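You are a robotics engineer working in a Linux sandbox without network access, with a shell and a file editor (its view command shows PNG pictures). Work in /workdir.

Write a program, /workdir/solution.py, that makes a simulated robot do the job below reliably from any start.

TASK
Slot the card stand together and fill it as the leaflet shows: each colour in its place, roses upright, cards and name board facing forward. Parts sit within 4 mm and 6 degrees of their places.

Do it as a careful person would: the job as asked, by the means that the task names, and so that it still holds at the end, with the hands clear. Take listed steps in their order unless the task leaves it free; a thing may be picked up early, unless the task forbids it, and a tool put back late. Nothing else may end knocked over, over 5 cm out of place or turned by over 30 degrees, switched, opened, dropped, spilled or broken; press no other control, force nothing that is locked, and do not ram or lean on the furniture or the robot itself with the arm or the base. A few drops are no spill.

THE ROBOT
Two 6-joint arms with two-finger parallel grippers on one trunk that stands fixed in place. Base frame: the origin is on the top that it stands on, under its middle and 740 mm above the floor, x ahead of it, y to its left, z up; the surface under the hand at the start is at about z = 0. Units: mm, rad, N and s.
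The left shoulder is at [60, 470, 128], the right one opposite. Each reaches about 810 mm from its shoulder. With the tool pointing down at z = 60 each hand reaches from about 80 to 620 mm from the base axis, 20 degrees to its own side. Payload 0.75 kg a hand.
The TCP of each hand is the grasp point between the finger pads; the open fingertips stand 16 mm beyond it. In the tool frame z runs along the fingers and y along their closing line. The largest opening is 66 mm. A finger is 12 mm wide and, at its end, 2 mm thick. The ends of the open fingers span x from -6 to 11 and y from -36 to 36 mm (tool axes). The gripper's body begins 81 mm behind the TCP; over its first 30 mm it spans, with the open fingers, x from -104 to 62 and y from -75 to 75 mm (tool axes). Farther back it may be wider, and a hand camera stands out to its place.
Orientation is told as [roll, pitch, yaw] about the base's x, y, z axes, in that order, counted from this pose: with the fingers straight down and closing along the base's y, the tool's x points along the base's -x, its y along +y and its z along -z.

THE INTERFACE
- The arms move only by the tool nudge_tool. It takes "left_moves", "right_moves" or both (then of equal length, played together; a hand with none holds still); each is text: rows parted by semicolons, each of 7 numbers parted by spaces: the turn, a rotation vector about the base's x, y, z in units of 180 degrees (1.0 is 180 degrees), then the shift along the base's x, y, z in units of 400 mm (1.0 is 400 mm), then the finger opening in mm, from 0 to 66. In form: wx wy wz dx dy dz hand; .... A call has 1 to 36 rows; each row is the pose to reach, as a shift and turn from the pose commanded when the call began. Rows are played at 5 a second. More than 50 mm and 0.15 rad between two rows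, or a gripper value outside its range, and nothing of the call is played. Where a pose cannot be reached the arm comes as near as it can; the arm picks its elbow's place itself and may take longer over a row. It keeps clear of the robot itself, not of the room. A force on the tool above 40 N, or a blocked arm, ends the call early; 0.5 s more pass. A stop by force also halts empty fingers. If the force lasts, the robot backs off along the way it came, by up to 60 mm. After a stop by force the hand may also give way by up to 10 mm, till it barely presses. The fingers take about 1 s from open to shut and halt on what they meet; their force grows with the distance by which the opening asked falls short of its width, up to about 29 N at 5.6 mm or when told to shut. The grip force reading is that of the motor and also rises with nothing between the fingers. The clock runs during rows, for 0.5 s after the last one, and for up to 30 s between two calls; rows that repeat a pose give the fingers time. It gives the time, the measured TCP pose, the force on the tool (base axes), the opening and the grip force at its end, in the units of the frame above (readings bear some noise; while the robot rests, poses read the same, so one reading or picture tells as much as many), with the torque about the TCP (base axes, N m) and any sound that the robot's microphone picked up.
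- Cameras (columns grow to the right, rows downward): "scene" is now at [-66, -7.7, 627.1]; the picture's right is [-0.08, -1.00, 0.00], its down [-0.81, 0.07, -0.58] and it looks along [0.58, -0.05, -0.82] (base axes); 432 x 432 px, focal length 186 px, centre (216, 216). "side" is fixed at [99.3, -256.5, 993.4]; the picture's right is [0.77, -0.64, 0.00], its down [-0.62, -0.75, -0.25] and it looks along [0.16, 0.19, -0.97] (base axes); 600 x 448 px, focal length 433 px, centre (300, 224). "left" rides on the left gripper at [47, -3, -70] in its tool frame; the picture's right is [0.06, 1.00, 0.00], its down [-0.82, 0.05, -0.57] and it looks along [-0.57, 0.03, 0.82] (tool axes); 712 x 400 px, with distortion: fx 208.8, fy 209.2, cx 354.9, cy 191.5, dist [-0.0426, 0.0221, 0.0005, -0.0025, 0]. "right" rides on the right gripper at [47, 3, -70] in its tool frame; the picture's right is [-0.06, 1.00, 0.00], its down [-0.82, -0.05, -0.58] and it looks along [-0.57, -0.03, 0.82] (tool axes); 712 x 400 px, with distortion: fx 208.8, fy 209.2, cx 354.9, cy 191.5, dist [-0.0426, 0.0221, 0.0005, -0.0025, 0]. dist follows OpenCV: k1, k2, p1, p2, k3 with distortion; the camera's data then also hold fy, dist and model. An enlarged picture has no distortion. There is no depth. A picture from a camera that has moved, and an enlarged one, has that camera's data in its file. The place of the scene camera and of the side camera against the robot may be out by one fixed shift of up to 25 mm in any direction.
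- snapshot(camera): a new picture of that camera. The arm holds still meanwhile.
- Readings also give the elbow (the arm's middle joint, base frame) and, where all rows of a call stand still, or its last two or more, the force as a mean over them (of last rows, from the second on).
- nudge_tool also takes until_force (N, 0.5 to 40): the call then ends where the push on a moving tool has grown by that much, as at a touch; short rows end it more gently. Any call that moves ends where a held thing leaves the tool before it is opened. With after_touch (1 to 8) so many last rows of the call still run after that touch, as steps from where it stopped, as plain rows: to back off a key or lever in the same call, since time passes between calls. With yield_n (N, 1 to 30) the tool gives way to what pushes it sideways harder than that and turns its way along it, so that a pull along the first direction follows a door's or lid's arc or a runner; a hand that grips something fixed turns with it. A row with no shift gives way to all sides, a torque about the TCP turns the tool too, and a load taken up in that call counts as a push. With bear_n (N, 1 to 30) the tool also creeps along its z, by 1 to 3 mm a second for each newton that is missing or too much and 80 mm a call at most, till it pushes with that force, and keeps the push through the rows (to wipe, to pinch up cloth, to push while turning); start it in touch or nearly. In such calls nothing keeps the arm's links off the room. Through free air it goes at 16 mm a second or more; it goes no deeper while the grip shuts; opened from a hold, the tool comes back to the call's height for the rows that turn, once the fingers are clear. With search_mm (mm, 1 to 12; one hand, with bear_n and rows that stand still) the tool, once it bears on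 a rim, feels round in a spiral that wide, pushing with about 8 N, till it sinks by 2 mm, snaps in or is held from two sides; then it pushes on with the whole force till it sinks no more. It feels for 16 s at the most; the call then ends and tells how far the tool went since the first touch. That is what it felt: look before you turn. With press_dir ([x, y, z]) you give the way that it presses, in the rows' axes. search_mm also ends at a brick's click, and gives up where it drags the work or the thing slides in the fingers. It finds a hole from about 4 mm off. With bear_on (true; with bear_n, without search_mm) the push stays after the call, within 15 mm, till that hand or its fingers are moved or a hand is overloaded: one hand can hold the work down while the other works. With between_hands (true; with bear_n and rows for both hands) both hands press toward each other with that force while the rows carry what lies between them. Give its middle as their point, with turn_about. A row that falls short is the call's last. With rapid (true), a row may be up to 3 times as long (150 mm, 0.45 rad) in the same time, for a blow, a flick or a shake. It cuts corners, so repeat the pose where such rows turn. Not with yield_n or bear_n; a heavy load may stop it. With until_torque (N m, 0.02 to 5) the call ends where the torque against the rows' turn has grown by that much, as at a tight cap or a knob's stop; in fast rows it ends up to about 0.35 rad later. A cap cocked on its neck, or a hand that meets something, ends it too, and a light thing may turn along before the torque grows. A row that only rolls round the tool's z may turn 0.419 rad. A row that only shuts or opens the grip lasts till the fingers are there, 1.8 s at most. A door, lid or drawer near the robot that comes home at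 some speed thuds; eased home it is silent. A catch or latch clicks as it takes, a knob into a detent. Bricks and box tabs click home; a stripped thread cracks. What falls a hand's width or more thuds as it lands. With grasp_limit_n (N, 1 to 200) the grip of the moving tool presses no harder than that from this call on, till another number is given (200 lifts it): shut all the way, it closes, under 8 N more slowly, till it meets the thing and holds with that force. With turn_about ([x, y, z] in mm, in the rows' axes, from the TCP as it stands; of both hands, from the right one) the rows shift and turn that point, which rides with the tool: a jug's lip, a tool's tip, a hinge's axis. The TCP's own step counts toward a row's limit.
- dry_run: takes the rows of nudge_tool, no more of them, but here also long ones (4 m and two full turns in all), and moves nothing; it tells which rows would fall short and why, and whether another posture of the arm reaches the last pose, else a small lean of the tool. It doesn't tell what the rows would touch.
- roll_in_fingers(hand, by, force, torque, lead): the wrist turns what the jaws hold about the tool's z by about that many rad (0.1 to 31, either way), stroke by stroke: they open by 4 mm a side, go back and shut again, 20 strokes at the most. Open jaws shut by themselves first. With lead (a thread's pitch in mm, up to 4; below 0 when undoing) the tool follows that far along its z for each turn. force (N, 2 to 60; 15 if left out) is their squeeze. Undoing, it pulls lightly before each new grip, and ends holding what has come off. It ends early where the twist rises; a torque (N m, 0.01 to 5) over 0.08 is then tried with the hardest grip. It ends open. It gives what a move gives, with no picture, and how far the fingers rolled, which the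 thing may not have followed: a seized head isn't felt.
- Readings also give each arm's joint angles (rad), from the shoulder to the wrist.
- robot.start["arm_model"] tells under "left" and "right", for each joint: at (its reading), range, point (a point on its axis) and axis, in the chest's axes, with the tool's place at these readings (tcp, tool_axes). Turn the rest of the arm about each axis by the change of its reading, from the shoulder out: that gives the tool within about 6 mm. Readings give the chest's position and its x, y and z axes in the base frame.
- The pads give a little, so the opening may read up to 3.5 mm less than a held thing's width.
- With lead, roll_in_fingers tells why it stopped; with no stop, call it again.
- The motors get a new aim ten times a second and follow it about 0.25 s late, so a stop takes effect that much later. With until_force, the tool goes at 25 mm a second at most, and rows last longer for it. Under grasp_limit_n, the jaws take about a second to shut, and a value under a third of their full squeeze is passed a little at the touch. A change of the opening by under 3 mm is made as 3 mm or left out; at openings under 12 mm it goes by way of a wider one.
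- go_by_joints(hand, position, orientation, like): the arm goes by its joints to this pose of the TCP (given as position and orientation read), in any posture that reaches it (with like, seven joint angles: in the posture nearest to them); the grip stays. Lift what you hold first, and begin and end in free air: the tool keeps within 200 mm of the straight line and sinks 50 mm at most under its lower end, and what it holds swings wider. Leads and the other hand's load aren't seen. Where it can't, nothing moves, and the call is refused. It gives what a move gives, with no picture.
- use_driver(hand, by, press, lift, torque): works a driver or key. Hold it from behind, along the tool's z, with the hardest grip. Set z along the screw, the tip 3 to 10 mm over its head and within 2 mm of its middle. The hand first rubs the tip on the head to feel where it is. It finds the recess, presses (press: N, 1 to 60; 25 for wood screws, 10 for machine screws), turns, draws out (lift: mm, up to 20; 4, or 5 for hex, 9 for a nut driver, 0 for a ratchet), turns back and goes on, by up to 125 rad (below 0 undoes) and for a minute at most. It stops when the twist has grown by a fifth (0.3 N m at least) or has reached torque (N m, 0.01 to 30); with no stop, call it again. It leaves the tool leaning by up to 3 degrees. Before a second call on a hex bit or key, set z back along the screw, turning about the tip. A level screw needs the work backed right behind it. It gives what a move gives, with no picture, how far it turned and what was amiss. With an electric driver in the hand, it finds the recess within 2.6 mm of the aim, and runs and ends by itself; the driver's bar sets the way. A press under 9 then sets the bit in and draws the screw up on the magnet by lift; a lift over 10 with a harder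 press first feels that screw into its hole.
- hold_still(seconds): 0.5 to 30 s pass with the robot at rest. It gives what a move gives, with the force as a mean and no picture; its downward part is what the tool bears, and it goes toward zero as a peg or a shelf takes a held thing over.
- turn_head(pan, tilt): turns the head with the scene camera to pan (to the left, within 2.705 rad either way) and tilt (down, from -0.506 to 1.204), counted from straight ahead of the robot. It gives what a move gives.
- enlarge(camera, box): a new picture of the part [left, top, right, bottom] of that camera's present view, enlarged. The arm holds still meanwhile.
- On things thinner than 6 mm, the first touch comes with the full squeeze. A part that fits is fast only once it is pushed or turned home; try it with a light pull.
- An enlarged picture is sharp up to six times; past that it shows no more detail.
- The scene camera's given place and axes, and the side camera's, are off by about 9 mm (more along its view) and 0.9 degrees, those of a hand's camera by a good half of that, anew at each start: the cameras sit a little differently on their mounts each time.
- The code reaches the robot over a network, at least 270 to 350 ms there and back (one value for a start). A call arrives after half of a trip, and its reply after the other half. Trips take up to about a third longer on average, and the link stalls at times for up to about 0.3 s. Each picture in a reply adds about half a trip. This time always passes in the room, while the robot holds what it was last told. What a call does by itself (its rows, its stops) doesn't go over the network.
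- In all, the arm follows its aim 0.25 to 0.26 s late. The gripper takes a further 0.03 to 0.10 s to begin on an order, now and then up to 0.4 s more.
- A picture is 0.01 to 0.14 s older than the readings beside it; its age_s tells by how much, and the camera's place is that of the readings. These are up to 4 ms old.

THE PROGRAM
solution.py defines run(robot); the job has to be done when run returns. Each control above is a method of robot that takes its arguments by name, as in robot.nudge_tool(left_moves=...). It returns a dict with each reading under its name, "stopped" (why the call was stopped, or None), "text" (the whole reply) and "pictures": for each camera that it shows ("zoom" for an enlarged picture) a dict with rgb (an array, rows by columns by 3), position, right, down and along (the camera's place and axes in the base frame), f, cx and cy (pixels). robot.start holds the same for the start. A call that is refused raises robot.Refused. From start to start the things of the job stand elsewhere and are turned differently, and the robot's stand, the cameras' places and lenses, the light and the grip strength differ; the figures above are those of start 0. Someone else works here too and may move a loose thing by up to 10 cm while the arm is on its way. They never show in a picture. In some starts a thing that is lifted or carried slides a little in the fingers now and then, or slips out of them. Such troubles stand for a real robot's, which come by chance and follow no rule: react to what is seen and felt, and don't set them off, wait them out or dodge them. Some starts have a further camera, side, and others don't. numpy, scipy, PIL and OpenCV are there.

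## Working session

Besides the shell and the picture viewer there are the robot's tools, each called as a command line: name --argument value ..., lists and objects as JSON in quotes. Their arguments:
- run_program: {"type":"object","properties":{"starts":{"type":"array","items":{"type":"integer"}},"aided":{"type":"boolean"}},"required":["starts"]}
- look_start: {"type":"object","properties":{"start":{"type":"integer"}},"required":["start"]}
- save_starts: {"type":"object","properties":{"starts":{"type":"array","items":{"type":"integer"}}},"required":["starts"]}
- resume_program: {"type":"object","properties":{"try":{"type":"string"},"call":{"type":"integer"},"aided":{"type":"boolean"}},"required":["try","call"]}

Start 0 reads:
time: 0.0
left_position: [371.9, 188.5, 214.3]
left_orientation: [0.012, 0.012, -0.005]
left_force: [0.5, 0.0, -0.3]
left_torque: [0.02, 0.01, 0.0]
left_width: 66.0
left_grip_force: 0.1
left_joint angles: [0.735, 0.22, 0.0, 1.33, 0.0, 1.609, 0.728]
left_elbow: [152.2, 387.2, 408.1]
right_position: [323.2, -140.2, 214.5]
right_orientation: [-0.014, 0.01, 0.003]
right_force: [-0.6, -0.4, -0.1]
right_torque: [0.01, 0.07, 0.02]
right_width: 66.0
right_grip_force: 0.1
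right_joint angles: [0.897, 0.227, 0.0, 1.319, 0.0, 1.613, 0.892]
right_elbow: [138.1, -372.1, 407.1]
chest position: [-0.2, -0.0, 127.9]
chest axes: [[1.0, 0.0, 0.0], [0.0, 1.0, 0.0], [0.0, 0.0, 1.0]]
head pan, tilt: [-0.08, 0.955]
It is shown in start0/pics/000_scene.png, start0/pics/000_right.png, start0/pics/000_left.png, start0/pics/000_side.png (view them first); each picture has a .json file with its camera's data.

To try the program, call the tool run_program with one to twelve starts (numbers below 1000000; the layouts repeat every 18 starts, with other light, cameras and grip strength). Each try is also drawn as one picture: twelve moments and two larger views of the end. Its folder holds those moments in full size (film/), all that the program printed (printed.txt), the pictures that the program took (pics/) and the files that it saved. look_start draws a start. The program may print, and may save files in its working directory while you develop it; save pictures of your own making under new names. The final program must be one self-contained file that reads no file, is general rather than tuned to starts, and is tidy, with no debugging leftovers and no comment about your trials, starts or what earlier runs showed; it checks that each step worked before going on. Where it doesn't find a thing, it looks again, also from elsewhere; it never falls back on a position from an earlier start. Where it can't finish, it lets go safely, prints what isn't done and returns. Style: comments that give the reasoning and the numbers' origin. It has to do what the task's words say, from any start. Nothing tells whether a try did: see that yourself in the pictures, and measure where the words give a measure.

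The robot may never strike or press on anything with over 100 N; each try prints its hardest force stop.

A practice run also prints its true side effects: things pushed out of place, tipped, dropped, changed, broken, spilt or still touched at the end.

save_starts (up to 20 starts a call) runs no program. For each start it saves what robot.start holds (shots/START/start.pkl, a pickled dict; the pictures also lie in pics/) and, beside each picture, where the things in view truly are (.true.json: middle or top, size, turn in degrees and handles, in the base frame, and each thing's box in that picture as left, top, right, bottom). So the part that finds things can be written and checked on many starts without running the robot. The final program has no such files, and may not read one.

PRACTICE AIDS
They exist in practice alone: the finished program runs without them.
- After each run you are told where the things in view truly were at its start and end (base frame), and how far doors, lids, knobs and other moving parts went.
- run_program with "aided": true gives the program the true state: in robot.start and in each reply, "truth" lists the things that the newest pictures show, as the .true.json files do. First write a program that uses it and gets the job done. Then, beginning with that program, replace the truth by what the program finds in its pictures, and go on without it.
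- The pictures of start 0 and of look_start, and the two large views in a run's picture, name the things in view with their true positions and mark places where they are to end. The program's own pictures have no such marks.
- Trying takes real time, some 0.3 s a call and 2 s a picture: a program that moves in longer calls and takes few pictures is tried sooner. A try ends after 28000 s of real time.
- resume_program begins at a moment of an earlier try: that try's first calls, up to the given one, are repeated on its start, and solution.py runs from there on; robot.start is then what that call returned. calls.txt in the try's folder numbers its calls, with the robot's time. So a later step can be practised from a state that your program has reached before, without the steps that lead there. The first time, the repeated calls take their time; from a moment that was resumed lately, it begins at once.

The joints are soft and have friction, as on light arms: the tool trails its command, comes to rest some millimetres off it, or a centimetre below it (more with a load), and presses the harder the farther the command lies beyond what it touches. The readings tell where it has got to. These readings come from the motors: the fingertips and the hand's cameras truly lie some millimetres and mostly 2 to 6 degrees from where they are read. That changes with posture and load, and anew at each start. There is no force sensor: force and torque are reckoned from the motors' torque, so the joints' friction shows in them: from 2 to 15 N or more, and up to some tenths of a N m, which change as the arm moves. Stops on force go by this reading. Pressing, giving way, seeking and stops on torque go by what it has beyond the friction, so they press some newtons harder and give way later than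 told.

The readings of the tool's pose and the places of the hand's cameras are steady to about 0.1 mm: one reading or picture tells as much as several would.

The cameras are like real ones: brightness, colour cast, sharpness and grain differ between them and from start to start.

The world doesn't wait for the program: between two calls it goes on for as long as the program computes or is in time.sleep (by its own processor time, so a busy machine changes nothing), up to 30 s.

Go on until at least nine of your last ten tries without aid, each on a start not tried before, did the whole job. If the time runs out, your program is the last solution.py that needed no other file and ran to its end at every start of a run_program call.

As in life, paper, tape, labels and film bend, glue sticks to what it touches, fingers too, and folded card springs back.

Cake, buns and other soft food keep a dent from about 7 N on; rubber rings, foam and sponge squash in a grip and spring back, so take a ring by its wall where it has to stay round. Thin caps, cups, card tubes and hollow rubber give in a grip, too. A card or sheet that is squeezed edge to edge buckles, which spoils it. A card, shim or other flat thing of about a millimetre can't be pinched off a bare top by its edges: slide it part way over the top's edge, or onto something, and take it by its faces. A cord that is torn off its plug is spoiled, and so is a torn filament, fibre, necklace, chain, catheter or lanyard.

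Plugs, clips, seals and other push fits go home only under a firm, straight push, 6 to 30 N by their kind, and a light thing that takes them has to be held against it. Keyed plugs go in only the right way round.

```bash
cd /workdir && ls -laR . | head -50 && for f in start0/pics/*.json; do echo $f; cat $f; echo; done; nproc; free -g; python3 -c "import cv2, scipy, numpy; print(cv2.__version__, scipy.__version__, numpy.__version__)"; pip list 2>/dev/null
```

```text
.:
total 16
drwxr-xr-x  4 agent agent 4096 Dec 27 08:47 .
drwxr-xr-x 22 root  root  4096 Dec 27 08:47 ..
drwxr-xr-x  2 agent agent 4096 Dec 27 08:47 pics
drwxr-xr-x  3 agent agent 4096 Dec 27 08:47 start0

./pics:
total 8
drwxr-xr-x 2 agent agent 4096 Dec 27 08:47 .
drwxr-xr-x 4 agent agent 4096 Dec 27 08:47 ..

./start0:
total 12
drwxr-xr-x 3 agent agent 4096 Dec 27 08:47 .
drwxr-xr-x 4 agent agent 4096 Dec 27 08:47 ..
drwxr-xr-x 2 agent agent 4096 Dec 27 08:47 pics

./start0/pics:
total 1428
drwxr-xr-x 2 agent agent   4096 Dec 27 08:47 .
drwxr-xr-x 3 agent agent   4096 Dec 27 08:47 ..
-rw-r--r-- 1 agent agent    274 Jan  1  1970 000_left.json
-rw-r--r-- 1 agent agent 356543 Jan  1  1970 000_left.png
-rw-r--r-- 1 agent agent    275 Jan  1  1970 000_right.json
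-rw-r--r-- 1 agent agent 369000 Jan  1  1970 000_right.png
-rw-r--r-- 1 agent agent    192 Jan  1  1970 000_scene.json
-rw-r--r-- 1 agent agent 307467 Jan  1  1970 000_scene.png
-rw-r--r-- 1 agent agent    195 Jan  1  1970 000_side.json
-rw-r--r-- 1 agent agent 391643 Jan  1  1970 000_side.png
start0/pics/000_left.json
{"position": [325.0, 184.9, 284.5], "right": [-0.0546, 0.9985, 0.0127], "down": [0.8255, 0.0379, 0.5632], "along": [0.5619, 0.0412, -0.8262], "f": 208.8, "cx": 354.9, "cy": 191.5, "fy": 209.2, "dist": [-0.0426, 0.0221, 0.0005, -0.0025, 0], "model": "radial", "age_s": 0.051}
start0/pics/000_right.json
{"position": [276.9, -136.5, 284.5], "right": [0.0547, 0.9984, -0.0134], "down": [0.824, -0.0376, 0.5653], "along": [0.5639, -0.042, -0.8248], "f": 208.8, "cx": 354.9, "cy": 191.5, "fy": 209.2, "dist": [-0.0426, 0.0221, 0.0005, -0.0025, 0], "model": "radial", "age_s": 0.033}
start0/pics/000_scene.json
{"position": [-66.0, -7.7, 627.1], "right": [-0.081, -0.9967, 0.0], "down": [-0.8133, 0.0661, -0.578], "along": [0.5761, -0.0468, -0.816], "f": 185.9, "cx": 216.0, "cy": 216.0, "age_s": 0.046}
start0/pics/000_side.json
{"position": [99.3, -256.5, 993.4], "right": [0.7723, -0.6353, 0.0], "down": [-0.6159, -0.7487, -0.2453], "along": [0.1559, 0.1895, -0.9694], "f": 432.9, "cx": 300.0, "cy": 224.0, "age_s": 0.069}
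2
               total        used        free      shared  buff/cache   available
Mem:               3           0           3           0           0           3
Swap:              0           0           0
4.12.0 1.16.1 2.3.5
```

View /workdir/start0/pics/000_scene.png

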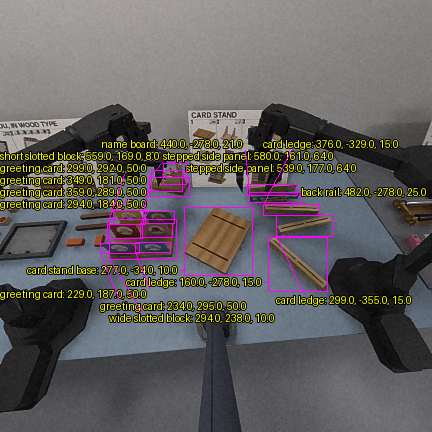

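View /workdir/start0/pics/000_side.png

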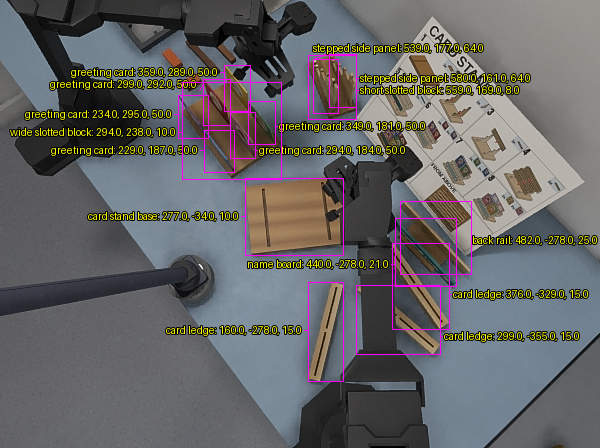

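View /workdir/start0/pics/000_left.png

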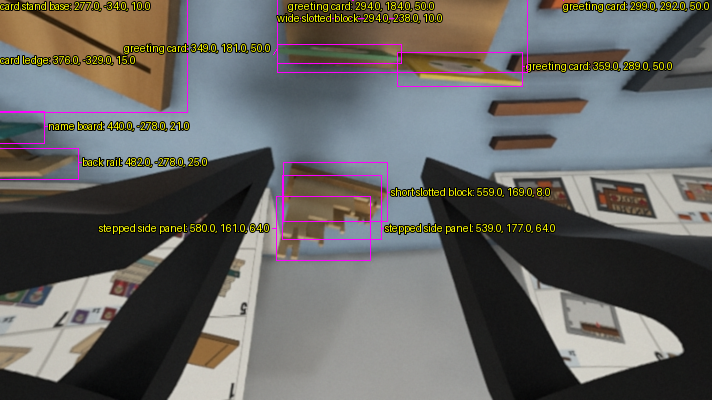

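View /workdir/start0/pics/000_right.png

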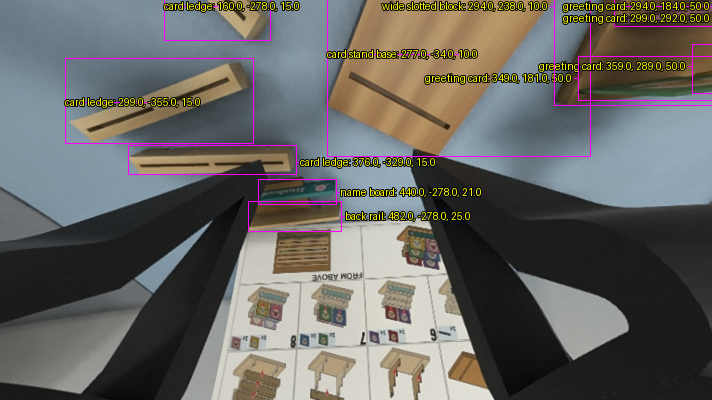

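save_starts --starts '[0,1,2,3,4,5,6,7,8,9,10,11,12,13,14,15,16,17]'

```text
shots/0: start.pkl, pics/000_scene.true.json, pics/000_right.true.json, pics/000_left.true.json, pics/000_side.true.json
shots/1: start.pkl, pics/000_scene.true.json, pics/000_right.true.json, pics/000_left.true.json, pics/000_side.true.json
shots/2: start.pkl, pics/000_scene.true.json, pics/000_right.true.json, pics/000_left.true.json, pics/000_side.true.json
shots/3: start.pkl, pics/000_scene.true.json, pics/000_right.true.json, pics/000_left.true.json, pics/000_side.true.json
shots/4: start.pkl, pics/000_scene.true.json, pics/000_right.true.json, pics/000_left.true.json, pics/000_side.true.json
shots/5: start.pkl, pics/000_scene.true.json, pics/000_right.true.json, pics/000_left.true.json, pics/000_side.true.json
shots/6: start.pkl, pics/000_scene.true.json, pics/000_right.true.json, pics/000_left.true.json, pics/000_side.true.json
shots/7: start.pkl, pics/000_scene.true.json, pics/000_right.true.json, pics/000_left.true.json, pics/000_side.true.json
shots/8: start.pkl, pics/000_scene.true.json, pics/000_right.true.json, pics/000_left.true.json, pics/000_side.true.json
shots/9: start.pkl, pics/000_scene.true.json, pics/000_right.true.json, pics/000_left.true.json, pics/000_side.true.json
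shots/10: start.pkl, pics/000_scene.true.json, pics/000_right.true.json, pics/000_left.true.json, pics/000_side.true.json
shots/11: start.pkl, pics/000_scene.true.json, pics/000_right.true.json, pics/000_left.true.json, pics/000_side.true.json
shots/12: start.pkl, pics/000_scene.true.json, pics/000_right.true.json, pics/000_left.true.json, pics/000_side.true.json
shots/13: start.pkl, pics/000_scene.true.json, pics/000_right.true.json, pics/000_left.true.json, pics/000_side.true.json
shots/14: start.pkl, pics/000_scene.true.json, pics/000_right.true.json, pics/000_left.true.json, pics/000_side.true.json
shots/15: start.pkl, pics/000_scene.true.json, pics/000_right.true.json, pics/000_left.true.json, pics/000_side.true.json
shots/16: start.pkl, pics/000_scene.true.json, pics/000_right.true.json, pics/000_left.true.json, pics/000_side.true.json
shots/17: start.pkl, pics/000_scene.true.json, pics/000_right.true.json, pics/000_left.true.json, pics/000_side.true.json
```

look_start --start 1

```text
time: 0.0
left_position: [347.1, 60.0, 213.8]
left_orientation: [0.014, 0.01, -0.005]
left_force: [-0.2, -0.1, -1.0]
left_torque: [-0.01, -0.03, 0.01]
left_width: 66.1
left_grip_force: 0.1
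left_joint angles: [0.96, 0.564, 0.0, 0.792, 0.0, 1.803, 0.955]
left_elbow: [181.0, 297.0, 350.1]
right_position: [310.3, -167.5, 245.1]
right_orientation: [-0.011, 0.009, 0.002]
right_force: [-0.4, 0.8, -0.4]
right_torque: [0.02, -0.01, -0.02]
right_width: 66.1
right_grip_force: 0.0
right_joint angles: [0.88, 0.126, 0.0, 1.358, 0.0, 1.674, 0.876]
right_elbow: [122.1, -396.2, 418.0]
chest position: [0.1, -0.1, 128.1]
chest axes: [[1.0, 0.0, 0.0], [0.0, 1.0, 0.0], [0.0, 0.0, 1.0]]
head pan, tilt: [-0.171, 1.066]
pictures: runs/002_start1/pics/000_scene.png, runs/002_start1/pics/000_right.png, runs/002_start1/pics/000_left.png, runs/002_start1/pics/000_side.png
```

```bash
cd /workdir && ls shots/0 shots/0/pics && cat shots/0/pics/000_scene.true.json; echo; python3 -c "
import pickle
d=pickle.load(open('shots/0/start.pkl','rb'))
for k,v in d.items():
    if k=='pictures':
        for c,p in v.items(): print(c,{a:(b if a!='rgb' else b.shape) for a,b in p.items()})
    else: print(k,':',v)
"
```

```text
shots/0:
pics
start.pkl

shots/0/pics:
000_left.json
000_left.png
000_left.true.json
000_right.json
000_right.png
000_right.true.json
000_scene.json
000_scene.png
000_scene.true.json
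000_side.json
000_side.png
000_side.true.json
{"time_s": 0.0, "things": [{"name": "card stand base", "centre": [277.0, -34.0, 10.0], "size": [224.0, 162.0, 19.0], "yaw": -33.0, "tilt": 0, "foot_top_z": [0.0, 19.0], "box": [184, 207, 252, 275]}, {"name": "stepped side panel", "centre": [539.0, 177.0, 64.0], "size": [6.0, 140.0, 118.0], "yaw": 160.0, "tilt": 0, "foot_top_z": [5.0, 123.0], "box": [151, 170, 182, 191]}, {"name": "stepped side panel", "centre": [580.0, 161.0, 64.0], "size": [6.0, 140.0, 118.0], "yaw": 160.0, "tilt": 0, "foot_top_z": [5.0, 123.0], "box": [163, 163, 186, 184]}, {"name": "card ledge", "centre": [160.0, -278.0, 15.0], "size": [208.0, 26.0, 30.0], "yaw": -145.0, "tilt": 0, "foot_top_z": [0.0, 30.0], "box": [268, 237, 327, 291]}, {"name": "card ledge", "centre": [299.0, -355.0, 15.0], "size": [208.0, 26.0, 30.0], "yaw": -81.0, "tilt": 0, "foot_top_z": [0.0, 30.0], "box": [276, 215, 332, 236]}, {"name": "card ledge", "centre": [376.0, -329.0, 15.0], "size": [208.0, 26.0, 30.0], "yaw": -97.0, "tilt": 0, "foot_top_z": [0.0, 30.0], "box": [263, 204, 319, 215]}, {"name": "name board", "centre": [440.0, -278.0, 21.0], "size": [208.0, 6.0, 32.0], "yaw": -89.0, "tilt": 0, "foot_top_z": [5.0, 37.0], "box": [249, 192, 300, 202]}, {"name": "back rail", "centre": [482.0, -278.0, 25.0], "size": [208.0, 6.0, 40.0], "yaw": -89.0, "tilt": 0, "foot_top_z": [5.0, 45.0], "box": [247, 184, 297, 195]}, {"name": "greeting card", "centre": [294.0, 184.0, 50.0], "size": [90.0, 3.0, 90.0], "yaw": -93.0, "tilt": 3, "foot_top_z": [5.0, 95.0], "box": [140, 223, 172, 237]}, {"name": "greeting card", "centre": [359.0, 289.0, 50.0], "size": [90.0, 3.0, 90.0], "yaw": -93.0, "tilt": 3, "foot_top_z": [5.0, 95.0], "box": [113, 210, 145, 224]}, {"name": "greeting card", "centre": [229.0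, 187.0, 50.0], "size": [90.0, 3.0, 90.0], "yaw": -93.0, "tilt": 3, "foot_top_z": [5.0, 95.0], "box": [135, 242, 170, 252]}, {"name": "greeting card", "centre": [349.0, 181.0, 50.0], "size": [90.0, 3.0, 90.0], "yaw": -93.0, "tilt": 3, "foot_top_z": [5.0, 95.0], "box": [143, 211, 174, 223]}, {"name": "greeting card", "centre": [234.0, 295.0, 50.0], "size": [90.0, 3.0, 90.0], "yaw": -93.0, "tilt": 3, "foot_top_z": [5.0, 95.0], "box": [100, 243, 139, 253]}, {"name": "greeting card", "centre": [299.0, 292.0, 50.0], "size": [90.0, 3.0, 90.0], "yaw": -93.0, "tilt": 3, "foot_top_z": [5.0, 95.0], "box": [107, 224, 142, 238]}, {"name": "wide slotted block", "centre": [294.0, 238.0, 10.0], "size": [212.0, 148.0, 20.0], "yaw": -93.0, "tilt": 0, "foot_top_z": [0.0, 20.0], "box": [109, 219, 176, 259]}, {"name": "short slotted block", "centre": [559.0, 169.0, 8.0], "size": [160.0, 72.0, 16.0], "yaw": -110.0, "tilt": 0, "foot_top_z": [0.0, 16.0], "box": [149, 177, 189, 196]}]}
stopped : None
text : time: 0.0
left_position: [371.9, 188.5, 214.3]
left_orientation: [0.012, 0.012, -0.005]
left_force: [0.5, 0.0, -0.3]
left_torque: [0.02, 0.01, 0.0]
left_width: 66.0
left_grip_force: 0.1
left_joint angles: [0.735, 0.22, 0.0, 1.33, 0.0, 1.609, 0.728]
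left_elbow: [152.2, 387.2, 408.1]
right_position: [323.2, -140.2, 214.5]
right_orientation: [-0.014, 0.01, 0.003]
right_force: [-0.6, -0.4, -0.1]
right_torque: [0.01, 0.07, 0.02]
right_width: 66.0
right_grip_force: 0.1
right_joint angles: [0.897, 0.227, 0.0, 1.319, 0.0, 1.613, 0.892]
right_elbow: [138.1, -372.1, 407.1]
chest position: [-0.2, -0.0, 127.9]
chest axes: [[1.0, 0.0, 0.0], [0.0, 1.0, 0.0], [0.0, 0.0, 1.0]]
head pan, tilt: [-0.08, 0.955]
time : 0.0
left_position : [371.9, 188.5, 214.3]
left_orientation : [0.012, 0.012, -0.005]
left_force : [0.5, 0.0, -0.3]
left_torque : [0.02, 0.01, 0.0]
left_width : 66.0
left_grip_force : 0.1
left_joint angles : [0.735, 0.22, 0.0, 1.33, 0.0, 1.609, 0.728]
left_elbow : [152.2, 387.2, 408.1]
right_position : [323.2, -140.2, 214.5]
right_orientation : [-0.014, 0.01, 0.003]
right_force : [-0.6, -0.4, -0.1]
right_torque : [0.01, 0.07, 0.02]
right_width : 66.0
right_grip_force : 0.1
right_joint angles : [0.897, 0.227, 0.0, 1.319, 0.0, 1.613, 0.892]
right_elbow : [138.1, -372.1, 407.1]
chest position : [-0.2, -0.0, 127.9]
chest axes : [[1.0, 0.0, 0.0], [0.0, 1.0, 0.0], [0.0, 0.0, 1.0]]
head pan, tilt : [-0.08, 0.955]
scene {'position': array([-66. ,  -7.7, 627.1]), 'right': array([-0.081 , -0.9967,  0.    ]), 'down': array([-0.8133,  0.0661, -0.578 ]), 'along': array([ 0.5761, -0.0468, -0.816 ]), 'f': 185.9, 'cx': 216.0, 'cy': 216.0, 'age_s': 0.046, 'rgb': (432, 432, 3)}
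right {'position': array([ 276.9, -136.5,  284.5]), 'right': array([ 0.0547,  0.9984, -0.0134]), 'down': array([ 0.824 , -0.0376,  0.5653]), 'along': array([ 0.5639, -0.042 , -0.8248]), 'f': 208.8, 'cx': 354.9, 'cy': 191.5, 'fy': 209.2, 'dist': array([-0.0426,  0.0221,  0.0005, -0.0025,  0.    ]), 'model': 'radial', 'age_s': 0.033, 'rgb': (400, 712, 3)}
left {'position': array([325. , 184.9, 284.5]), 'right': array([-0.0546,  0.9985,  0.0127]), 'down': array([0.8255, 0.0379, 0.5632]), 'along': array([ 0.5619,  0.0412, -0.8262]), 'f': 208.8, 'cx': 354.9, 'cy': 191.5, 'fy': 209.2, 'dist': array([-0.0426,  0.0221,  0.0005, -0.0025,  0.    ]), 'model': 'radial', 'age_s': 0.051, 'rgb': (400, 712, 3)}
side {'position': array([  99.3, -256.5,  993.4]), 'right': array([ 0.7723, -0.6353,  0.    ]), 'down': array([-0.6159, -0.7487, -0.2453]), 'along': array([ 0.1559,  0.1895, -0.9694]), 'f': 432.9, 'cx': 300.0, 'cy': 224.0, 'age_s': 0.069, 'rgb': (448, 600, 3)}
arm_model : {'left': {'at': [0.73426, 0.21956, 0.0, 1.33046, 0.00017, 1.60884, 0.72763], 'range': [[-3.05433, 3.05433], [-1.81514, 1.22173], [0.0, 0.0], [0.03491, 3.10669], [-3.05433, 3.05433], [-1.8326, 2.19911], [-3.05433, 3.05433]], 'point': [[60.0, 470.0, -48.0], [60.0, 470.0, 0.0], [60.0, 470.0, 0.0], [151.7, 387.3, 279.9], [300.1, 253.3, 284.0], [374.3, 186.3, 286.1], [372.9, 187.5, 181.3]], 'axis': [[0.0, 0.0, -1.0], [0.6701, 0.7423, 0.0], [0.0, 0.0, 0.0], [0.6701, 0.7423, 0.0], [-0.7421, 0.6699, -0.0207], [0.6701, 0.7423, -0.0002], [0.0131, -0.0115, 0.9998]], 'slides': [False, False, False, False, False, False, False], 'tcp': [371.8, 188.6, 86.3], 'tool_axes': [[-0.9999, 0.0058, 0.0123], [0.0059, 0.9999, 0.0115], [-0.0123, 0.0115, -0.9999]]}, 'right': {'at': [0.8971, 0.22689, 0.0, 1.31964, 0.00035, 1.61216, 0.89186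], 'range': [[-3.05433, 3.05433], [-1.81514, 1.22173], [0.0, 0.0], [0.03491, 3.10669], [-3.05433, 3.05433], [-1.8326, 2.19911], [-3.05433, 3.05433]], 'point': [[60.0, -470.0, -48.0], [60.0, -470.0, 0.0], [60.0, -470.0, 0.0], [138.3, -371.9, 278.9], [263.1, -215.7, 283.8], [325.5, -137.5, 286.2], [324.3, -138.9, 181.4]], 'axis': [[0.0, 0.0, 1.0], [-0.7815, 0.6239, 0.0], [0.0, 0.0, 0.0], [-0.7815, 0.6239, 0.0], [0.6238, 0.7812, 0.0241], [-0.7815, 0.6239, 0.0004], [-0.011, -0.0132, -0.9999]], 'slides': [False, False, False, False, False, False, False], 'tcp': [323.3, -140.2, 86.5], 'tool_axes': [[-0.9999, -0.0043, 0.0103], [-0.0044, 0.9999, -0.0132], [-0.0102, -0.0132, -0.9999]]}}
```

```bash
cd /workdir && cat > dump.py <<'EOF'
import json,glob,sys
for s in range(18):
    things={}
    for c in ['scene','side','left','right']:
        try: d=json.load(open(f'shots/{s}/pics/000_{c}.true.json'))
        except: continue
        for t in d['things']:
            things[(t['name'],tuple(t['centre']))]=t
    print('== start',s)
    for k in sorted(things):
        t=things[k]; print('  ',t['name'],t['centre'],t['size'],t['yaw'],t['tilt'],{a:b for a,b in t.items() if a not in('name','centre','size','yaw','tilt','box','foot_top_z')} or '')
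EOF
python3 dump.py
```

```text
== start 0
   back rail [482.0, -278.0, 25.0] [208.0, 6.0, 40.0] -89.0 0 
   card ledge [160.0, -278.0, 15.0] [208.0, 26.0, 30.0] -145.0 0 
   card ledge [299.0, -355.0, 15.0] [208.0, 26.0, 30.0] -81.0 0 
   card ledge [376.0, -329.0, 15.0] [208.0, 26.0, 30.0] -97.0 0 
   card stand base [277.0, -34.0, 10.0] [224.0, 162.0, 19.0] -33.0 0 
   greeting card [229.0, 187.0, 50.0] [90.0, 3.0, 90.0] -93.0 3 
   greeting card [234.0, 295.0, 50.0] [90.0, 3.0, 90.0] -93.0 3 
   greeting card [294.0, 184.0, 50.0] [90.0, 3.0, 90.0] -93.0 3 
   greeting card [299.0, 292.0, 50.0] [90.0, 3.0, 90.0] -93.0 3 
   greeting card [349.0, 181.0, 50.0] [90.0, 3.0, 90.0] -93.0 3 
   greeting card [359.0, 289.0, 50.0] [90.0, 3.0, 90.0] -93.0 3 
   name board [440.0, -278.0, 21.0] [208.0, 6.0, 32.0] -89.0 0 
   short slotted block [559.0, 169.0, 8.0] [160.0, 72.0, 16.0] -110.0 0 
   stepped side panel [539.0, 177.0, 64.0] [6.0, 140.0, 118.0] 160.0 0 
   stepped side panel [580.0, 161.0, 64.0] [6.0, 140.0, 118.0] 160.0 0 
   wide slotted block [294.0, 238.0, 10.0] [212.0, 148.0, 20.0] -93.0 0 
== start 1
   back rail [467.0, -324.0, 25.0] [208.0, 6.0, 40.0] -89.0 0 
   card ledge [198.0, -284.0, 15.0] [208.0, 26.0, 30.0] -86.0 0 
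   card ledge [291.0, -292.0, 15.0] [208.0, 26.0, 30.0] -93.0 0 
   card ledge [359.0, -298.0, 15.0] [208.0, 26.0, 30.0] -100.0 0 
   card stand base [369.0, -80.0, 10.0] [224.0, 162.0, 19.0] -178.0 0 
   greeting card [216.0, 225.0, 50.0] [90.0, 3.0, 90.0] -81.0 3 
   greeting card [232.0, 119.0, 50.0] [90.0, 3.0, 90.0] -81.0 3 
   greeting card [280.0, 235.0, 50.0] [90.0, 3.0, 90.0] -81.0 3 
   greeting card [296.0, 128.0, 50.0] [90.0, 3.0, 90.0] -81.0 3 
   greeting card [339.0, 244.0, 50.0] [90.0, 3.0, 90.0] -81.0 3 
   greeting card [351.0, 137.0, 50.0] [90.0, 3.0, 90.0] -81.0 3 
   name board [425.0, -325.0, 21.0] [208.0, 6.0, 32.0] -89.0 0 
   short slotted block [528.0, 147.0, 8.0] [160.0, 72.0, 16.0] -67.0 0 
   stepped side panel [508.0, 138.0, 64.0] [6.0, 140.0, 118.0] -157.0 0 
   stepped side panel [548.0, 155.0, 64.0] [6.0, 140.0, 118.0] -157.0 0 
   wide slotted block [286.0, 181.0, 10.0] [212.0, 148.0, 20.0] -81.0 0 
== start 2
   back rail [432.0, -354.0, 25.0] [208.0, 6.0, 40.0] -73.0 0 
   card ledge [24.0, -200.0, 15.0] [208.0, 26.0, 30.0] -33.0 0 
   card ledge [290.0, -314.0, 15.0] [208.0, 26.0, 30.0] 110.0 0 
   card ledge [443.0, -75.0, 15.0] [208.0, 26.0, 30.0] -95.0 0 
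   card stand base [284.0, -82.0, 10.0] [224.0, 162.0, 19.0] 7.0 0 
   greeting card [156.0, 242.0, 50.0] [90.0, 3.0, 90.0] -84.0 3 
   greeting card [167.0, 135.0, 50.0] [90.0, 3.0, 90.0] -84.0 3 
   greeting card [221.0, 249.0, 50.0] [90.0, 3.0, 90.0] -84.0 3 
   greeting card [231.0, 141.0, 50.0] [90.0, 3.0, 90.0] -84.0 3 
   greeting card [280.0, 255.0, 50.0] [90.0, 3.0, 90.0] -84.0 3 
   greeting card [286.0, 147.0, 50.0] [90.0, 3.0, 90.0] -84.0 3 
   name board [392.0, -366.0, 21.0] [208.0, 6.0, 32.0] -73.0 0 
   short slotted block [373.0, 136.0, 8.0] [160.0, 72.0, 16.0] -91.0 0 
   stepped side panel [351.0, 136.0, 64.0] [6.0, 140.0, 118.0] 179.0 0 
   stepped side panel [395.0, 135.0, 64.0] [6.0, 140.0, 118.0] 179.0 0 
   wide slotted block [223.0, 195.0, 10.0] [212.0, 148.0, 20.0] -84.0 0 
== start 3
   back rail [467.0, -253.0, 25.0] [208.0, 6.0, 40.0] -97.0 0 
   card ledge [184.0, -285.0, 15.0] [208.0, 26.0, 30.0] -128.0 0 
   card ledge [305.0, -261.0, 15.0] [208.0, 26.0, 30.0] 80.0 0 
   card ledge [375.0, -250.0, 15.0] [208.0, 26.0, 30.0] -91.0 0 
   card stand base [193.0, -29.0, 10.0] [224.0, 162.0, 19.0] -1.0 0 
   greeting card [231.0, 157.0, 50.0] [90.0, 3.0, 90.0] -91.0 3 
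   greeting card [232.0, 265.0, 50.0] [90.0, 3.0, 90.0] -91.0 3 
   greeting card [295.0, 156.0, 50.0] [90.0, 3.0, 90.0] -91.0 3 
   greeting card [297.0, 264.0, 50.0] [90.0, 3.0, 90.0] -91.0 3 
   greeting card [351.0, 156.0, 50.0] [90.0, 3.0, 90.0] -91.0 3 
   greeting card [357.0, 263.0, 50.0] [90.0, 3.0, 90.0] -91.0 3 
   low slotted block [446.0, -251.0, 7.0] [110.0, 68.0, 13.0] -97.0 0 
   name board [425.0, -248.0, 21.0] [208.0, 6.0, 32.0] -97.0 0 
   stepped side panel [566.0, 188.0, 64.0] [6.0, 140.0, 118.0] -157.0 0 
   stepped side panel [606.0, 205.0, 64.0] [6.0, 140.0, 118.0] -157.0 0 
   wide slotted block [294.0, 210.0, 10.0] [212.0, 148.0, 20.0] -91.0 0 
== start 4
   back rail [461.0, -265.0, 25.0] [208.0, 6.0, 40.0] -86.0 0 
   card ledge [106.0, -225.0, 15.0] [208.0, 26.0, 30.0] 88.0 0 
   card ledge [269.0, -274.0, 15.0] [208.0, 26.0, 30.0] -76.0 0 
   card ledge [365.0, -307.0, 15.0] [208.0, 26.0, 30.0] -89.0 0 
   card stand base [255.0, 3.0, 10.0] [224.0, 162.0, 19.0] 105.0 0 
   greeting card [217.0, 253.0, 50.0] [90.0, 3.0, 90.0] -104.0 3 
   greeting card [244.0, 358.0, 50.0] [90.0, 3.0, 90.0] -104.0 3 
   greeting card [280.0, 237.0, 50.0] [90.0, 3.0, 90.0] -104.0 3 
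   greeting card [307.0, 342.0, 50.0] [90.0, 3.0, 90.0] -104.0 3 
   greeting card [333.0, 223.0, 50.0] [90.0, 3.0, 90.0] -104.0 3 
   greeting card [365.0, 327.0, 50.0] [90.0, 3.0, 90.0] -104.0 3 
   low slotted block [440.0, -266.0, 7.0] [110.0, 68.0, 13.0] -86.0 0 
   name board [419.0, -267.0, 21.0] [208.0, 6.0, 32.0] -86.0 0 
   stepped side panel [465.0, 245.0, 64.0] [6.0, 140.0, 118.0] 142.0 0 
   stepped side panel [499.0, 218.0, 64.0] [6.0, 140.0, 118.0] 142.0 0 
   wide slotted block [291.0, 290.0, 10.0] [212.0, 148.0, 20.0] -104.0 0 
== start 5
   back rail [446.0, -382.0, 25.0] [208.0, 6.0, 40.0] -95.0 0 
   card ledge [182.0, -252.0, 15.0] [208.0, 26.0, 30.0] -88.0 0 
   card ledge [249.0, -372.0, 15.0] [208.0, 26.0, 30.0] -100.0 0 
   card ledge [335.0, -360.0, 15.0] [208.0, 26.0, 30.0] 82.0 0 
   card stand base [327.0, -105.0, 10.0] [224.0, 162.0, 19.0] -91.0 0 
   greeting card [154.0, 198.0, 50.0] [90.0, 3.0, 90.0] -68.0 3 
   greeting card [194.0, 98.0, 50.0] [90.0, 3.0, 90.0] -68.0 3 
   greeting card [214.0, 222.0, 50.0] [90.0, 3.0, 90.0] -68.0 3 
   greeting card [255.0, 122.0, 50.0] [90.0, 3.0, 90.0] -68.0 3 
   greeting card [270.0, 245.0, 50.0] [90.0, 3.0, 90.0] -68.0 3 
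   greeting card [306.0, 143.0, 50.0] [90.0, 3.0, 90.0] -68.0 3 
   low slotted block [425.0, -381.0, 7.0] [110.0, 68.0, 13.0] -95.0 0 
   name board [404.0, -379.0, 21.0] [208.0, 6.0, 32.0] -95.0 0 
   stepped side panel [549.0, 110.0, 64.0] [6.0, 140.0, 118.0] -177.0 0 
   stepped side panel [593.0, 112.0, 64.0] [6.0, 140.0, 118.0] -177.0 0 
   wide slotted block [232.0, 171.0, 10.0] [212.0, 148.0, 20.0] -68.0 0 
== start 6
   back rail [472.0, -291.0, 25.0] [208.0, 6.0, 40.0] -85.0 0 
   card ledge [161.0, -272.0, 15.0] [208.0, 26.0, 30.0] 27.0 0 
   card ledge [289.0, -330.0, 15.0] [208.0, 26.0, 30.0] 91.0 0 
   card ledge [357.0, -310.0, 15.0] [208.0, 26.0, 30.0] -82.0 0 
   card stand base [205.0, -41.0, 10.0] [224.0, 162.0, 19.0] -11.0 0 
   greeting card [204.0, 297.0, 50.0] [90.0, 3.0, 90.0] -60.0 3 
   greeting card [258.0, 203.0, 50.0] [90.0, 3.0, 90.0] -60.0 3 
   greeting card [260.0, 329.0, 50.0] [90.0, 3.0, 90.0] -60.0 3 
   greeting card [313.0, 359.0, 50.0] [90.0, 3.0, 90.0] -60.0 3 
   greeting card [314.0, 235.0, 50.0] [90.0, 3.0, 90.0] -60.0 3 
   greeting card [362.0, 262.0, 50.0] [90.0, 3.0, 90.0] -60.0 3 
   name board [430.0, -295.0, 21.0] [208.0, 6.0, 32.0] -85.0 0 
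   short slotted block [526.0, 258.0, 8.0] [160.0, 72.0, 16.0] -122.0 0 
   stepped side panel [507.0, 269.0, 64.0] [6.0, 140.0, 118.0] 148.0 0 
   stepped side panel [545.0, 246.0, 64.0] [6.0, 140.0, 118.0] 148.0 0 
   wide slotted block [285.0, 281.0, 10.0] [212.0, 148.0, 20.0] -60.0 0 
== start 7
   back rail [405.0, -148.0, 25.0] [208.0, 6.0, 40.0] -82.0 0 
   bright roller [365.0, -692.0, 24.0] [34.0, 34.0, 176.0] 0.0 90 
   card ledge [134.0, -194.0, 15.0] [208.0, 26.0, 30.0] -97.0 0 
   card ledge [256.0, -182.0, 15.0] [208.0, 26.0, 30.0] 98.0 0 
   card ledge [312.0, -165.0, 15.0] [208.0, 26.0, 30.0] -90.0 0 
   card stand base [221.0, 89.0, 10.0] [224.0, 162.0, 19.0] 164.0 0 
   greeting card [195.0, 345.0, 50.0] [90.0, 3.0, 90.0] -114.0 3 
   greeting card [239.0, 444.0, 50.0] [90.0, 3.0, 90.0] -114.0 3 
   greeting card [255.0, 319.0, 50.0] [90.0, 3.0, 90.0] -114.0 3 
   greeting card [298.0, 418.0, 50.0] [90.0, 3.0, 90.0] -114.0 3 
   greeting card [305.0, 297.0, 50.0] [90.0, 3.0, 90.0] -114.0 3 
   greeting card [353.0, 394.0, 50.0] [90.0, 3.0, 90.0] -114.0 3 
   name board [364.0, -154.0, 21.0] [208.0, 6.0, 32.0] -82.0 0 
   stepped side panel [479.0, 343.0, 64.0] [6.0, 140.0, 118.0] -154.0 0 
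   stepped side panel [518.0, 362.0, 64.0] [6.0, 140.0, 118.0] -154.0 0 
   wide slotted block [274.0, 370.0, 10.0] [212.0, 148.0, 20.0] -114.0 0 
== start 8
   back rail [470.0, -265.0, 25.0] [208.0, 6.0, 40.0] -90.0 0 
   card ledge [176.0, -271.0, 15.0] [208.0, 26.0, 30.0] -14.0 0 
   card ledge [312.0, -265.0, 15.0] [208.0, 26.0, 30.0] -90.0 0 
   card ledge [372.0, -322.0, 15.0] [208.0, 26.0, 30.0] 86.0 0 
   card stand base [193.0, -51.0, 10.0] [224.0, 162.0, 19.0] 4.0 0 
   greeting card [162.0, 170.0, 50.0] [90.0, 3.0, 90.0] -122.0 3 
   greeting card [217.0, 136.0, 50.0] [90.0, 3.0, 90.0] -122.0 3 
   greeting card [219.0, 262.0, 50.0] [90.0, 3.0, 90.0] -122.0 3 
   greeting card [264.0, 107.0, 50.0] [90.0, 3.0, 90.0] -122.0 3 
   greeting card [274.0, 228.0, 50.0] [90.0, 3.0, 90.0] -122.0 3 
   greeting card [325.0, 196.0, 50.0] [90.0, 3.0, 90.0] -122.0 3 
   low slotted block [449.0, -265.0, 7.0] [110.0, 68.0, 13.0] -90.0 0 
   name board [428.0, -265.0, 21.0] [208.0, 6.0, 32.0] -90.0 0 
   stepped side panel [506.0, 192.0, 64.0] [6.0, 140.0, 118.0] -165.0 0 
   stepped side panel [549.0, 203.0, 64.0] [6.0, 140.0, 118.0] -165.0 0 
   wide slotted block [244.0, 183.0, 10.0] [212.0, 148.0, 20.0] -122.0 0 
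== start 9
   back rail [490.0, -266.0, 25.0] [208.0, 6.0, 40.0] -83.0 0 
   card ledge [127.0, -243.0, 15.0] [208.0, 26.0, 30.0] 90.0 0 
   card ledge [298.0, -276.0, 15.0] [208.0, 26.0, 30.0] -84.0 0 
   card ledge [387.0, -264.0, 15.0] [208.0, 26.0, 30.0] -84.0 0 
   card stand base [274.0, -32.0, 10.0] [224.0, 162.0, 19.0] 175.0 0 
   greeting card [140.0, 276.0, 50.0] [90.0, 3.0, 90.0] -63.0 3 
   greeting card [188.0, 179.0, 50.0] [90.0, 3.0, 90.0] -63.0 3 
   greeting card [198.0, 305.0, 50.0] [90.0, 3.0, 90.0] -63.0 3 
   greeting card [246.0, 208.0, 50.0] [90.0, 3.0, 90.0] -63.0 3 
   greeting card [252.0, 332.0, 50.0] [90.0, 3.0, 90.0] -63.0 3 
   greeting card [296.0, 233.0, 50.0] [90.0, 3.0, 90.0] -63.0 3 
   name board [448.0, -272.0, 21.0] [208.0, 6.0, 32.0] -83.0 0 
   short slotted block [547.0, 201.0, 8.0] [160.0, 72.0, 16.0] -76.0 0 
   stepped side panel [525.0, 195.0, 64.0] [6.0, 140.0, 118.0] -166.0 0 
   stepped side panel [568.0, 206.0, 64.0] [6.0, 140.0, 118.0] -166.0 0 
   wide slotted block [220.0, 255.0, 10.0] [212.0, 148.0, 20.0] -63.0 0 
== start 10
   back rail [416.0, -357.0, 25.0] [208.0, 6.0, 40.0] -108.0 0 
   card ledge [28.0, -202.0, 15.0] [208.0, 26.0, 30.0] -102.0 0 
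   card ledge [220.0, -332.0, 15.0] [208.0, 26.0, 30.0] -88.0 0 
   card ledge [284.0, -316.0, 15.0] [208.0, 26.0, 30.0] -86.0 0 
   card stand base [338.0, -60.0, 10.0] [224.0, 162.0, 19.0] 167.0 0 
   card stand leaflet [581.0, -190.0, 133.0] [420.0, 193.0, 265.0] -91.0 0 
   greeting card [193.0, 155.0, 50.0] [90.0, 3.0, 90.0] -95.0 3 
   greeting card [202.0, 263.0, 50.0] [90.0, 3.0, 90.0] -95.0 3 
   greeting card [257.0, 150.0, 50.0] [90.0, 3.0, 90.0] -95.0 3 
   greeting card [267.0, 257.0, 50.0] [90.0, 3.0, 90.0] -95.0 3 
   greeting card [312.0, 145.0, 50.0] [90.0, 3.0, 90.0] -95.0 3 
   greeting card [326.0, 252.0, 50.0] [90.0, 3.0, 90.0] -95.0 3 
   name board [376.0, -344.0, 21.0] [208.0, 6.0, 32.0] -108.0 0 
   stepped side panel [469.0, 151.0, 64.0] [6.0, 140.0, 118.0] -170.0 0 
   stepped side panel [512.0, 158.0, 64.0] [6.0, 140.0, 118.0] -170.0 0 
   wide slotted block [260.0, 204.0, 10.0] [212.0, 148.0, 20.0] -95.0 0 
== start 11
   back rail [421.0, -300.0, 25.0] [208.0, 6.0, 40.0] -101.0 0 
   card ledge [135.0, -276.0, 15.0] [208.0, 26.0, 30.0] -87.0 0 
   card ledge [192.0, -244.0, 15.0] [208.0, 26.0, 30.0] -94.0 0 
   card ledge [280.0, -298.0, 15.0] [208.0, 26.0, 30.0] -84.0 0 
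   card stand base [236.0, -2.0, 10.0] [224.0, 162.0, 19.0] -155.0 0 
   greeting card [183.0, 309.0, 50.0] [90.0, 3.0, 90.0] -78.0 3 
   greeting card [205.0, 203.0, 50.0] [90.0, 3.0, 90.0] -78.0 3 
   greeting card [246.0, 322.0, 50.0] [90.0, 3.0, 90.0] -78.0 3 
   greeting card [268.0, 216.0, 50.0] [90.0, 3.0, 90.0] -78.0 3 
   greeting card [305.0, 334.0, 50.0] [90.0, 3.0, 90.0] -78.0 3 
   greeting card [322.0, 228.0, 50.0] [90.0, 3.0, 90.0] -78.0 3 
   name board [380.0, -292.0, 21.0] [208.0, 6.0, 32.0] -101.0 0 
   short slotted block [407.0, 269.0, 8.0] [160.0, 72.0, 16.0] -89.0 0 
   stepped side panel [385.0, 268.0, 64.0] [6.0, 140.0, 118.0] -179.0 0 
   stepped side panel [429.0, 269.0, 64.0] [6.0, 140.0, 118.0] -179.0 0 
   wide slotted block [255.0, 269.0, 10.0] [212.0, 148.0, 20.0] -78.0 0 
== start 12
   back rail [413.0, -290.0, 25.0] [208.0, 6.0, 40.0] -76.0 0 
   card ledge [62.0, -224.0, 15.0] [208.0, 26.0, 30.0] 122.0 0 
   card ledge [232.0, -265.0, 15.0] [208.0, 26.0, 30.0] -88.0 0 
   card ledge [421.0, -3.0, 15.0] [208.0, 26.0, 30.0] -111.0 0 
   card stand base [207.0, -2.0, 10.0] [224.0, 162.0, 19.0] 165.0 0 
   card stand leaflet [598.0, -122.0, 133.0] [420.0, 193.0, 265.0] -89.0 0 
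   greeting card [157.0, 218.0, 50.0] [90.0, 3.0, 90.0] -104.0 3 
   greeting card [182.0, 323.0, 50.0] [90.0, 3.0, 90.0] -104.0 3 
   greeting card [220.0, 203.0, 50.0] [90.0, 3.0, 90.0] -104.0 3 
   greeting card [245.0, 308.0, 50.0] [90.0, 3.0, 90.0] -104.0 3 
   greeting card [274.0, 190.0, 50.0] [90.0, 3.0, 90.0] -104.0 3 
   greeting card [304.0, 294.0, 50.0] [90.0, 3.0, 90.0] -104.0 3 
   low slotted block [393.0, -295.0, 7.0] [110.0, 68.0, 13.0] -76.0 0 
   name board [372.0, -300.0, 21.0] [208.0, 6.0, 32.0] -76.0 0 
   stepped side panel [496.0, 230.0, 64.0] [6.0, 140.0, 118.0] 151.0 0 
   stepped side panel [535.0, 209.0, 64.0] [6.0, 140.0, 118.0] 151.0 0 
== start 13
   back rail [421.0, -249.0, 25.0] [208.0, 6.0, 40.0] -104.0 0 
   card ledge [34.0, -231.0, 15.0] [208.0, 26.0, 30.0] -121.0 0 
   card ledge [179.0, -196.0, 15.0] [208.0, 26.0, 30.0] 80.0 0 
   card ledge [286.0, -196.0, 15.0] [208.0, 26.0, 30.0] -73.0 0 
   card stand base [209.0, 32.0, 10.0] [224.0, 162.0, 19.0] -173.0 0 
   card stand leaflet [576.0, -60.0, 133.0] [420.0, 193.0, 265.0] -92.0 0 
   greeting card [163.0, 322.0, 50.0] [90.0, 3.0, 90.0] -124.0 3 
   greeting card [217.0, 286.0, 50.0] [90.0, 3.0, 90.0] -124.0 3 
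   greeting card [224.0, 411.0, 50.0] [90.0, 3.0, 90.0] -124.0 3 
   greeting card [263.0, 255.0, 50.0] [90.0, 3.0, 90.0] -124.0 3 
   greeting card [278.0, 375.0, 50.0] [90.0, 3.0, 90.0] -124.0 3 
   greeting card [327.0, 342.0, 50.0] [90.0, 3.0, 90.0] -124.0 3 
   low slotted block [401.0, -244.0, 7.0] [110.0, 68.0, 13.0] -104.0 0 
   name board [381.0, -239.0, 21.0] [208.0, 6.0, 32.0] -104.0 0 
   stepped side panel [500.0, 279.0, 64.0] [6.0, 140.0, 118.0] 149.0 0 
   stepped side panel [537.0, 256.0, 64.0] [6.0, 140.0, 118.0] 149.0 0 
== start 14
   back rail [460.0, -155.0, 25.0] [208.0, 6.0, 40.0] -96.0 0 
   bright roller [365.0, -692.0, 24.0] [34.0, 34.0, 176.0] 0.0 90 
   card ledge [144.0, -140.0, 15.0] [208.0, 26.0, 30.0] -32.0 0 
   card ledge [294.0, -207.0, 15.0] [208.0, 26.0, 30.0] -82.0 0 
   card ledge [362.0, -167.0, 15.0] [208.0, 26.0, 30.0] -88.0 0 
   card stand base [234.0, 90.0, 10.0] [224.0, 162.0, 19.0] -176.0 0 
   dark roller [293.0, -685.0, 24.0] [34.0, 34.0, 162.0] 0.0 90 
   greeting card [155.0, 337.0, 50.0] [90.0, 3.0, 90.0] -112.0 3 
   greeting card [196.0, 437.0, 50.0] [90.0, 3.0, 90.0] -112.0 3 
   greeting card [216.0, 313.0, 50.0] [90.0, 3.0, 90.0] -112.0 3 
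   greeting card [256.0, 413.0, 50.0] [90.0, 3.0, 90.0] -112.0 3 
   greeting card [267.0, 292.0, 50.0] [90.0, 3.0, 90.0] -112.0 3 
   greeting card [311.0, 391.0, 50.0] [90.0, 3.0, 90.0] -112.0 3 
   name board [418.0, -151.0, 21.0] [208.0, 6.0, 32.0] -96.0 0 
   stepped side panel [441.0, 369.0, 64.0] [6.0, 140.0, 118.0] 140.0 0 
   stepped side panel [475.0, 341.0, 64.0] [6.0, 140.0, 118.0] 140.0 0 
== start 15
   back rail [467.0, -380.0, 25.0] [208.0, 6.0, 40.0] -99.0 0 
   card ledge [220.0, -491.0, 15.0] [208.0, 26.0, 30.0] -120.0 0 
   card ledge [320.0, -374.0, 15.0] [208.0, 26.0, 30.0] -86.0 0 
   card ledge [374.0, -363.0, 15.0] [208.0, 26.0, 30.0] -89.0 0 
   card stand base [265.0, -94.0, 10.0] [224.0, 162.0, 19.0] -14.0 0 
   greeting card [188.0, 135.0, 50.0] [90.0, 3.0, 90.0] -115.0 3 
   greeting card [233.0, 233.0, 50.0] [90.0, 3.0, 90.0] -115.0 3 
   greeting card [247.0, 107.0, 50.0] [90.0, 3.0, 90.0] -115.0 3 
   greeting card [292.0, 205.0, 50.0] [90.0, 3.0, 90.0] -115.0 3 
   greeting card [297.0, 84.0, 50.0] [90.0, 3.0, 90.0] -115.0 3 
   greeting card [347.0, 180.0, 50.0] [90.0, 3.0, 90.0] -115.0 3 
   low slotted block [446.0, -377.0, 7.0] [110.0, 68.0, 13.0] -99.0 0 
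   name board [425.0, -373.0, 21.0] [208.0, 6.0, 32.0] -99.0 0 
   stepped side panel [433.0, 116.0, 64.0] [6.0, 140.0, 118.0] 172.0 0 
   stepped side panel [476.0, 110.0, 64.0] [6.0, 140.0, 118.0] 172.0 0 
   wide slotted block [267.0, 157.0, 10.0] [212.0, 148.0, 20.0] -115.0 0 
== start 16
   back rail [458.0, -324.0, 25.0] [208.0, 6.0, 40.0] -91.0 0 
   card ledge [251.0, -316.0, 15.0] [208.0, 26.0, 30.0] 83.0 0 
   card ledge [321.0, -291.0, 15.0] [208.0, 26.0, 30.0] -88.0 0 
   card ledge [369.0, -267.0, 15.0] [208.0, 26.0, 30.0] -89.0 0 
   card stand base [224.0, -21.0, 10.0] [224.0, 162.0, 19.0] -172.0 0 
   greeting card [156.0, 283.0, 50.0] [90.0, 3.0, 90.0] -66.0 3 
   greeting card [200.0, 185.0, 50.0] [90.0, 3.0, 90.0] -66.0 3 
   greeting card [215.0, 310.0, 50.0] [90.0, 3.0, 90.0] -66.0 3 
   greeting card [259.0, 212.0, 50.0] [90.0, 3.0, 90.0] -66.0 3 
   greeting card [269.0, 335.0, 50.0] [90.0, 3.0, 90.0] -66.0 3 
   greeting card [309.0, 234.0, 50.0] [90.0, 3.0, 90.0] -66.0 3 
   name board [416.0, -323.0, 21.0] [208.0, 6.0, 32.0] -91.0 0 
   short slotted block [476.0, 261.0, 8.0] [160.0, 72.0, 16.0] -111.0 0 
   stepped side panel [455.0, 269.0, 64.0] [6.0, 140.0, 118.0] 159.0 0 
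   stepped side panel [497.0, 253.0, 64.0] [6.0, 140.0, 118.0] 159.0 0 
   wide slotted block [235.0, 260.0, 10.0] [212.0, 148.0, 20.0] -66.0 0 
== start 17
   back rail [431.0, -303.0, 25.0] [208.0, 6.0, 40.0] -75.0 0 
   card ledge [111.0, -291.0, 15.0] [208.0, 26.0, 30.0] -9.0 0 
   card ledge [256.0, -282.0, 15.0] [208.0, 26.0, 30.0] -95.0 0 
   card ledge [327.0, -297.0, 15.0] [208.0, 26.0, 30.0] -90.0 0 
   card stand base [270.0, -33.0, 10.0] [224.0, 162.0, 19.0] -14.0 0 
   greeting card [170.0, 272.0, 50.0] [90.0, 3.0, 90.0] -84.0 3 
   greeting card [181.0, 164.0, 50.0] [90.0, 3.0, 90.0] -84.0 3 
   greeting card [235.0, 278.0, 50.0] [90.0, 3.0, 90.0] -84.0 3 
   greeting card [246.0, 171.0, 50.0] [90.0, 3.0, 90.0] -84.0 3 
   greeting card [295.0, 284.0, 50.0] [90.0, 3.0, 90.0] -84.0 3 
   greeting card [301.0, 176.0, 50.0] [90.0, 3.0, 90.0] -84.0 3 
   name board [391.0, -314.0, 21.0] [208.0, 6.0, 32.0] -75.0 0 
   short slotted block [468.0, 213.0, 8.0] [160.0, 72.0, 16.0] -95.0 0 
   stepped side panel [446.0, 215.0, 64.0] [6.0, 140.0, 118.0] 175.0 0 
   stepped side panel [490.0, 211.0, 64.0] [6.0, 140.0, 118.0] 175.0 0 
   wide slotted block [238.0, 224.0, 10.0] [212.0, 148.0, 20.0] -84.0 0 
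```

```bash
cd /workdir && python3 -c "
from PIL import Image
for n,(a,b) in enumerate([(0,9),(9,18)]):
    W=Image.new('RGB',(1800,1344))
    for i,s in enumerate(range(a,b)):
        W.paste(Image.open(f'shots/{s}/pics/000_side.png'),((i%3)*600,(i//3)*448))
    W.save(f'pics/side_{n}.png')
    W=Image.new('RGB',(1296,1296))
    for i,s in enumerate(range(a,b)):
        W.paste(Image.open(f'shots/{s}/pics/000_scene.png'),((i%3)*432,(i//3)*432))
    W.save(f'pics/scene_{n}.png')
"
```

```text
(no output)
```

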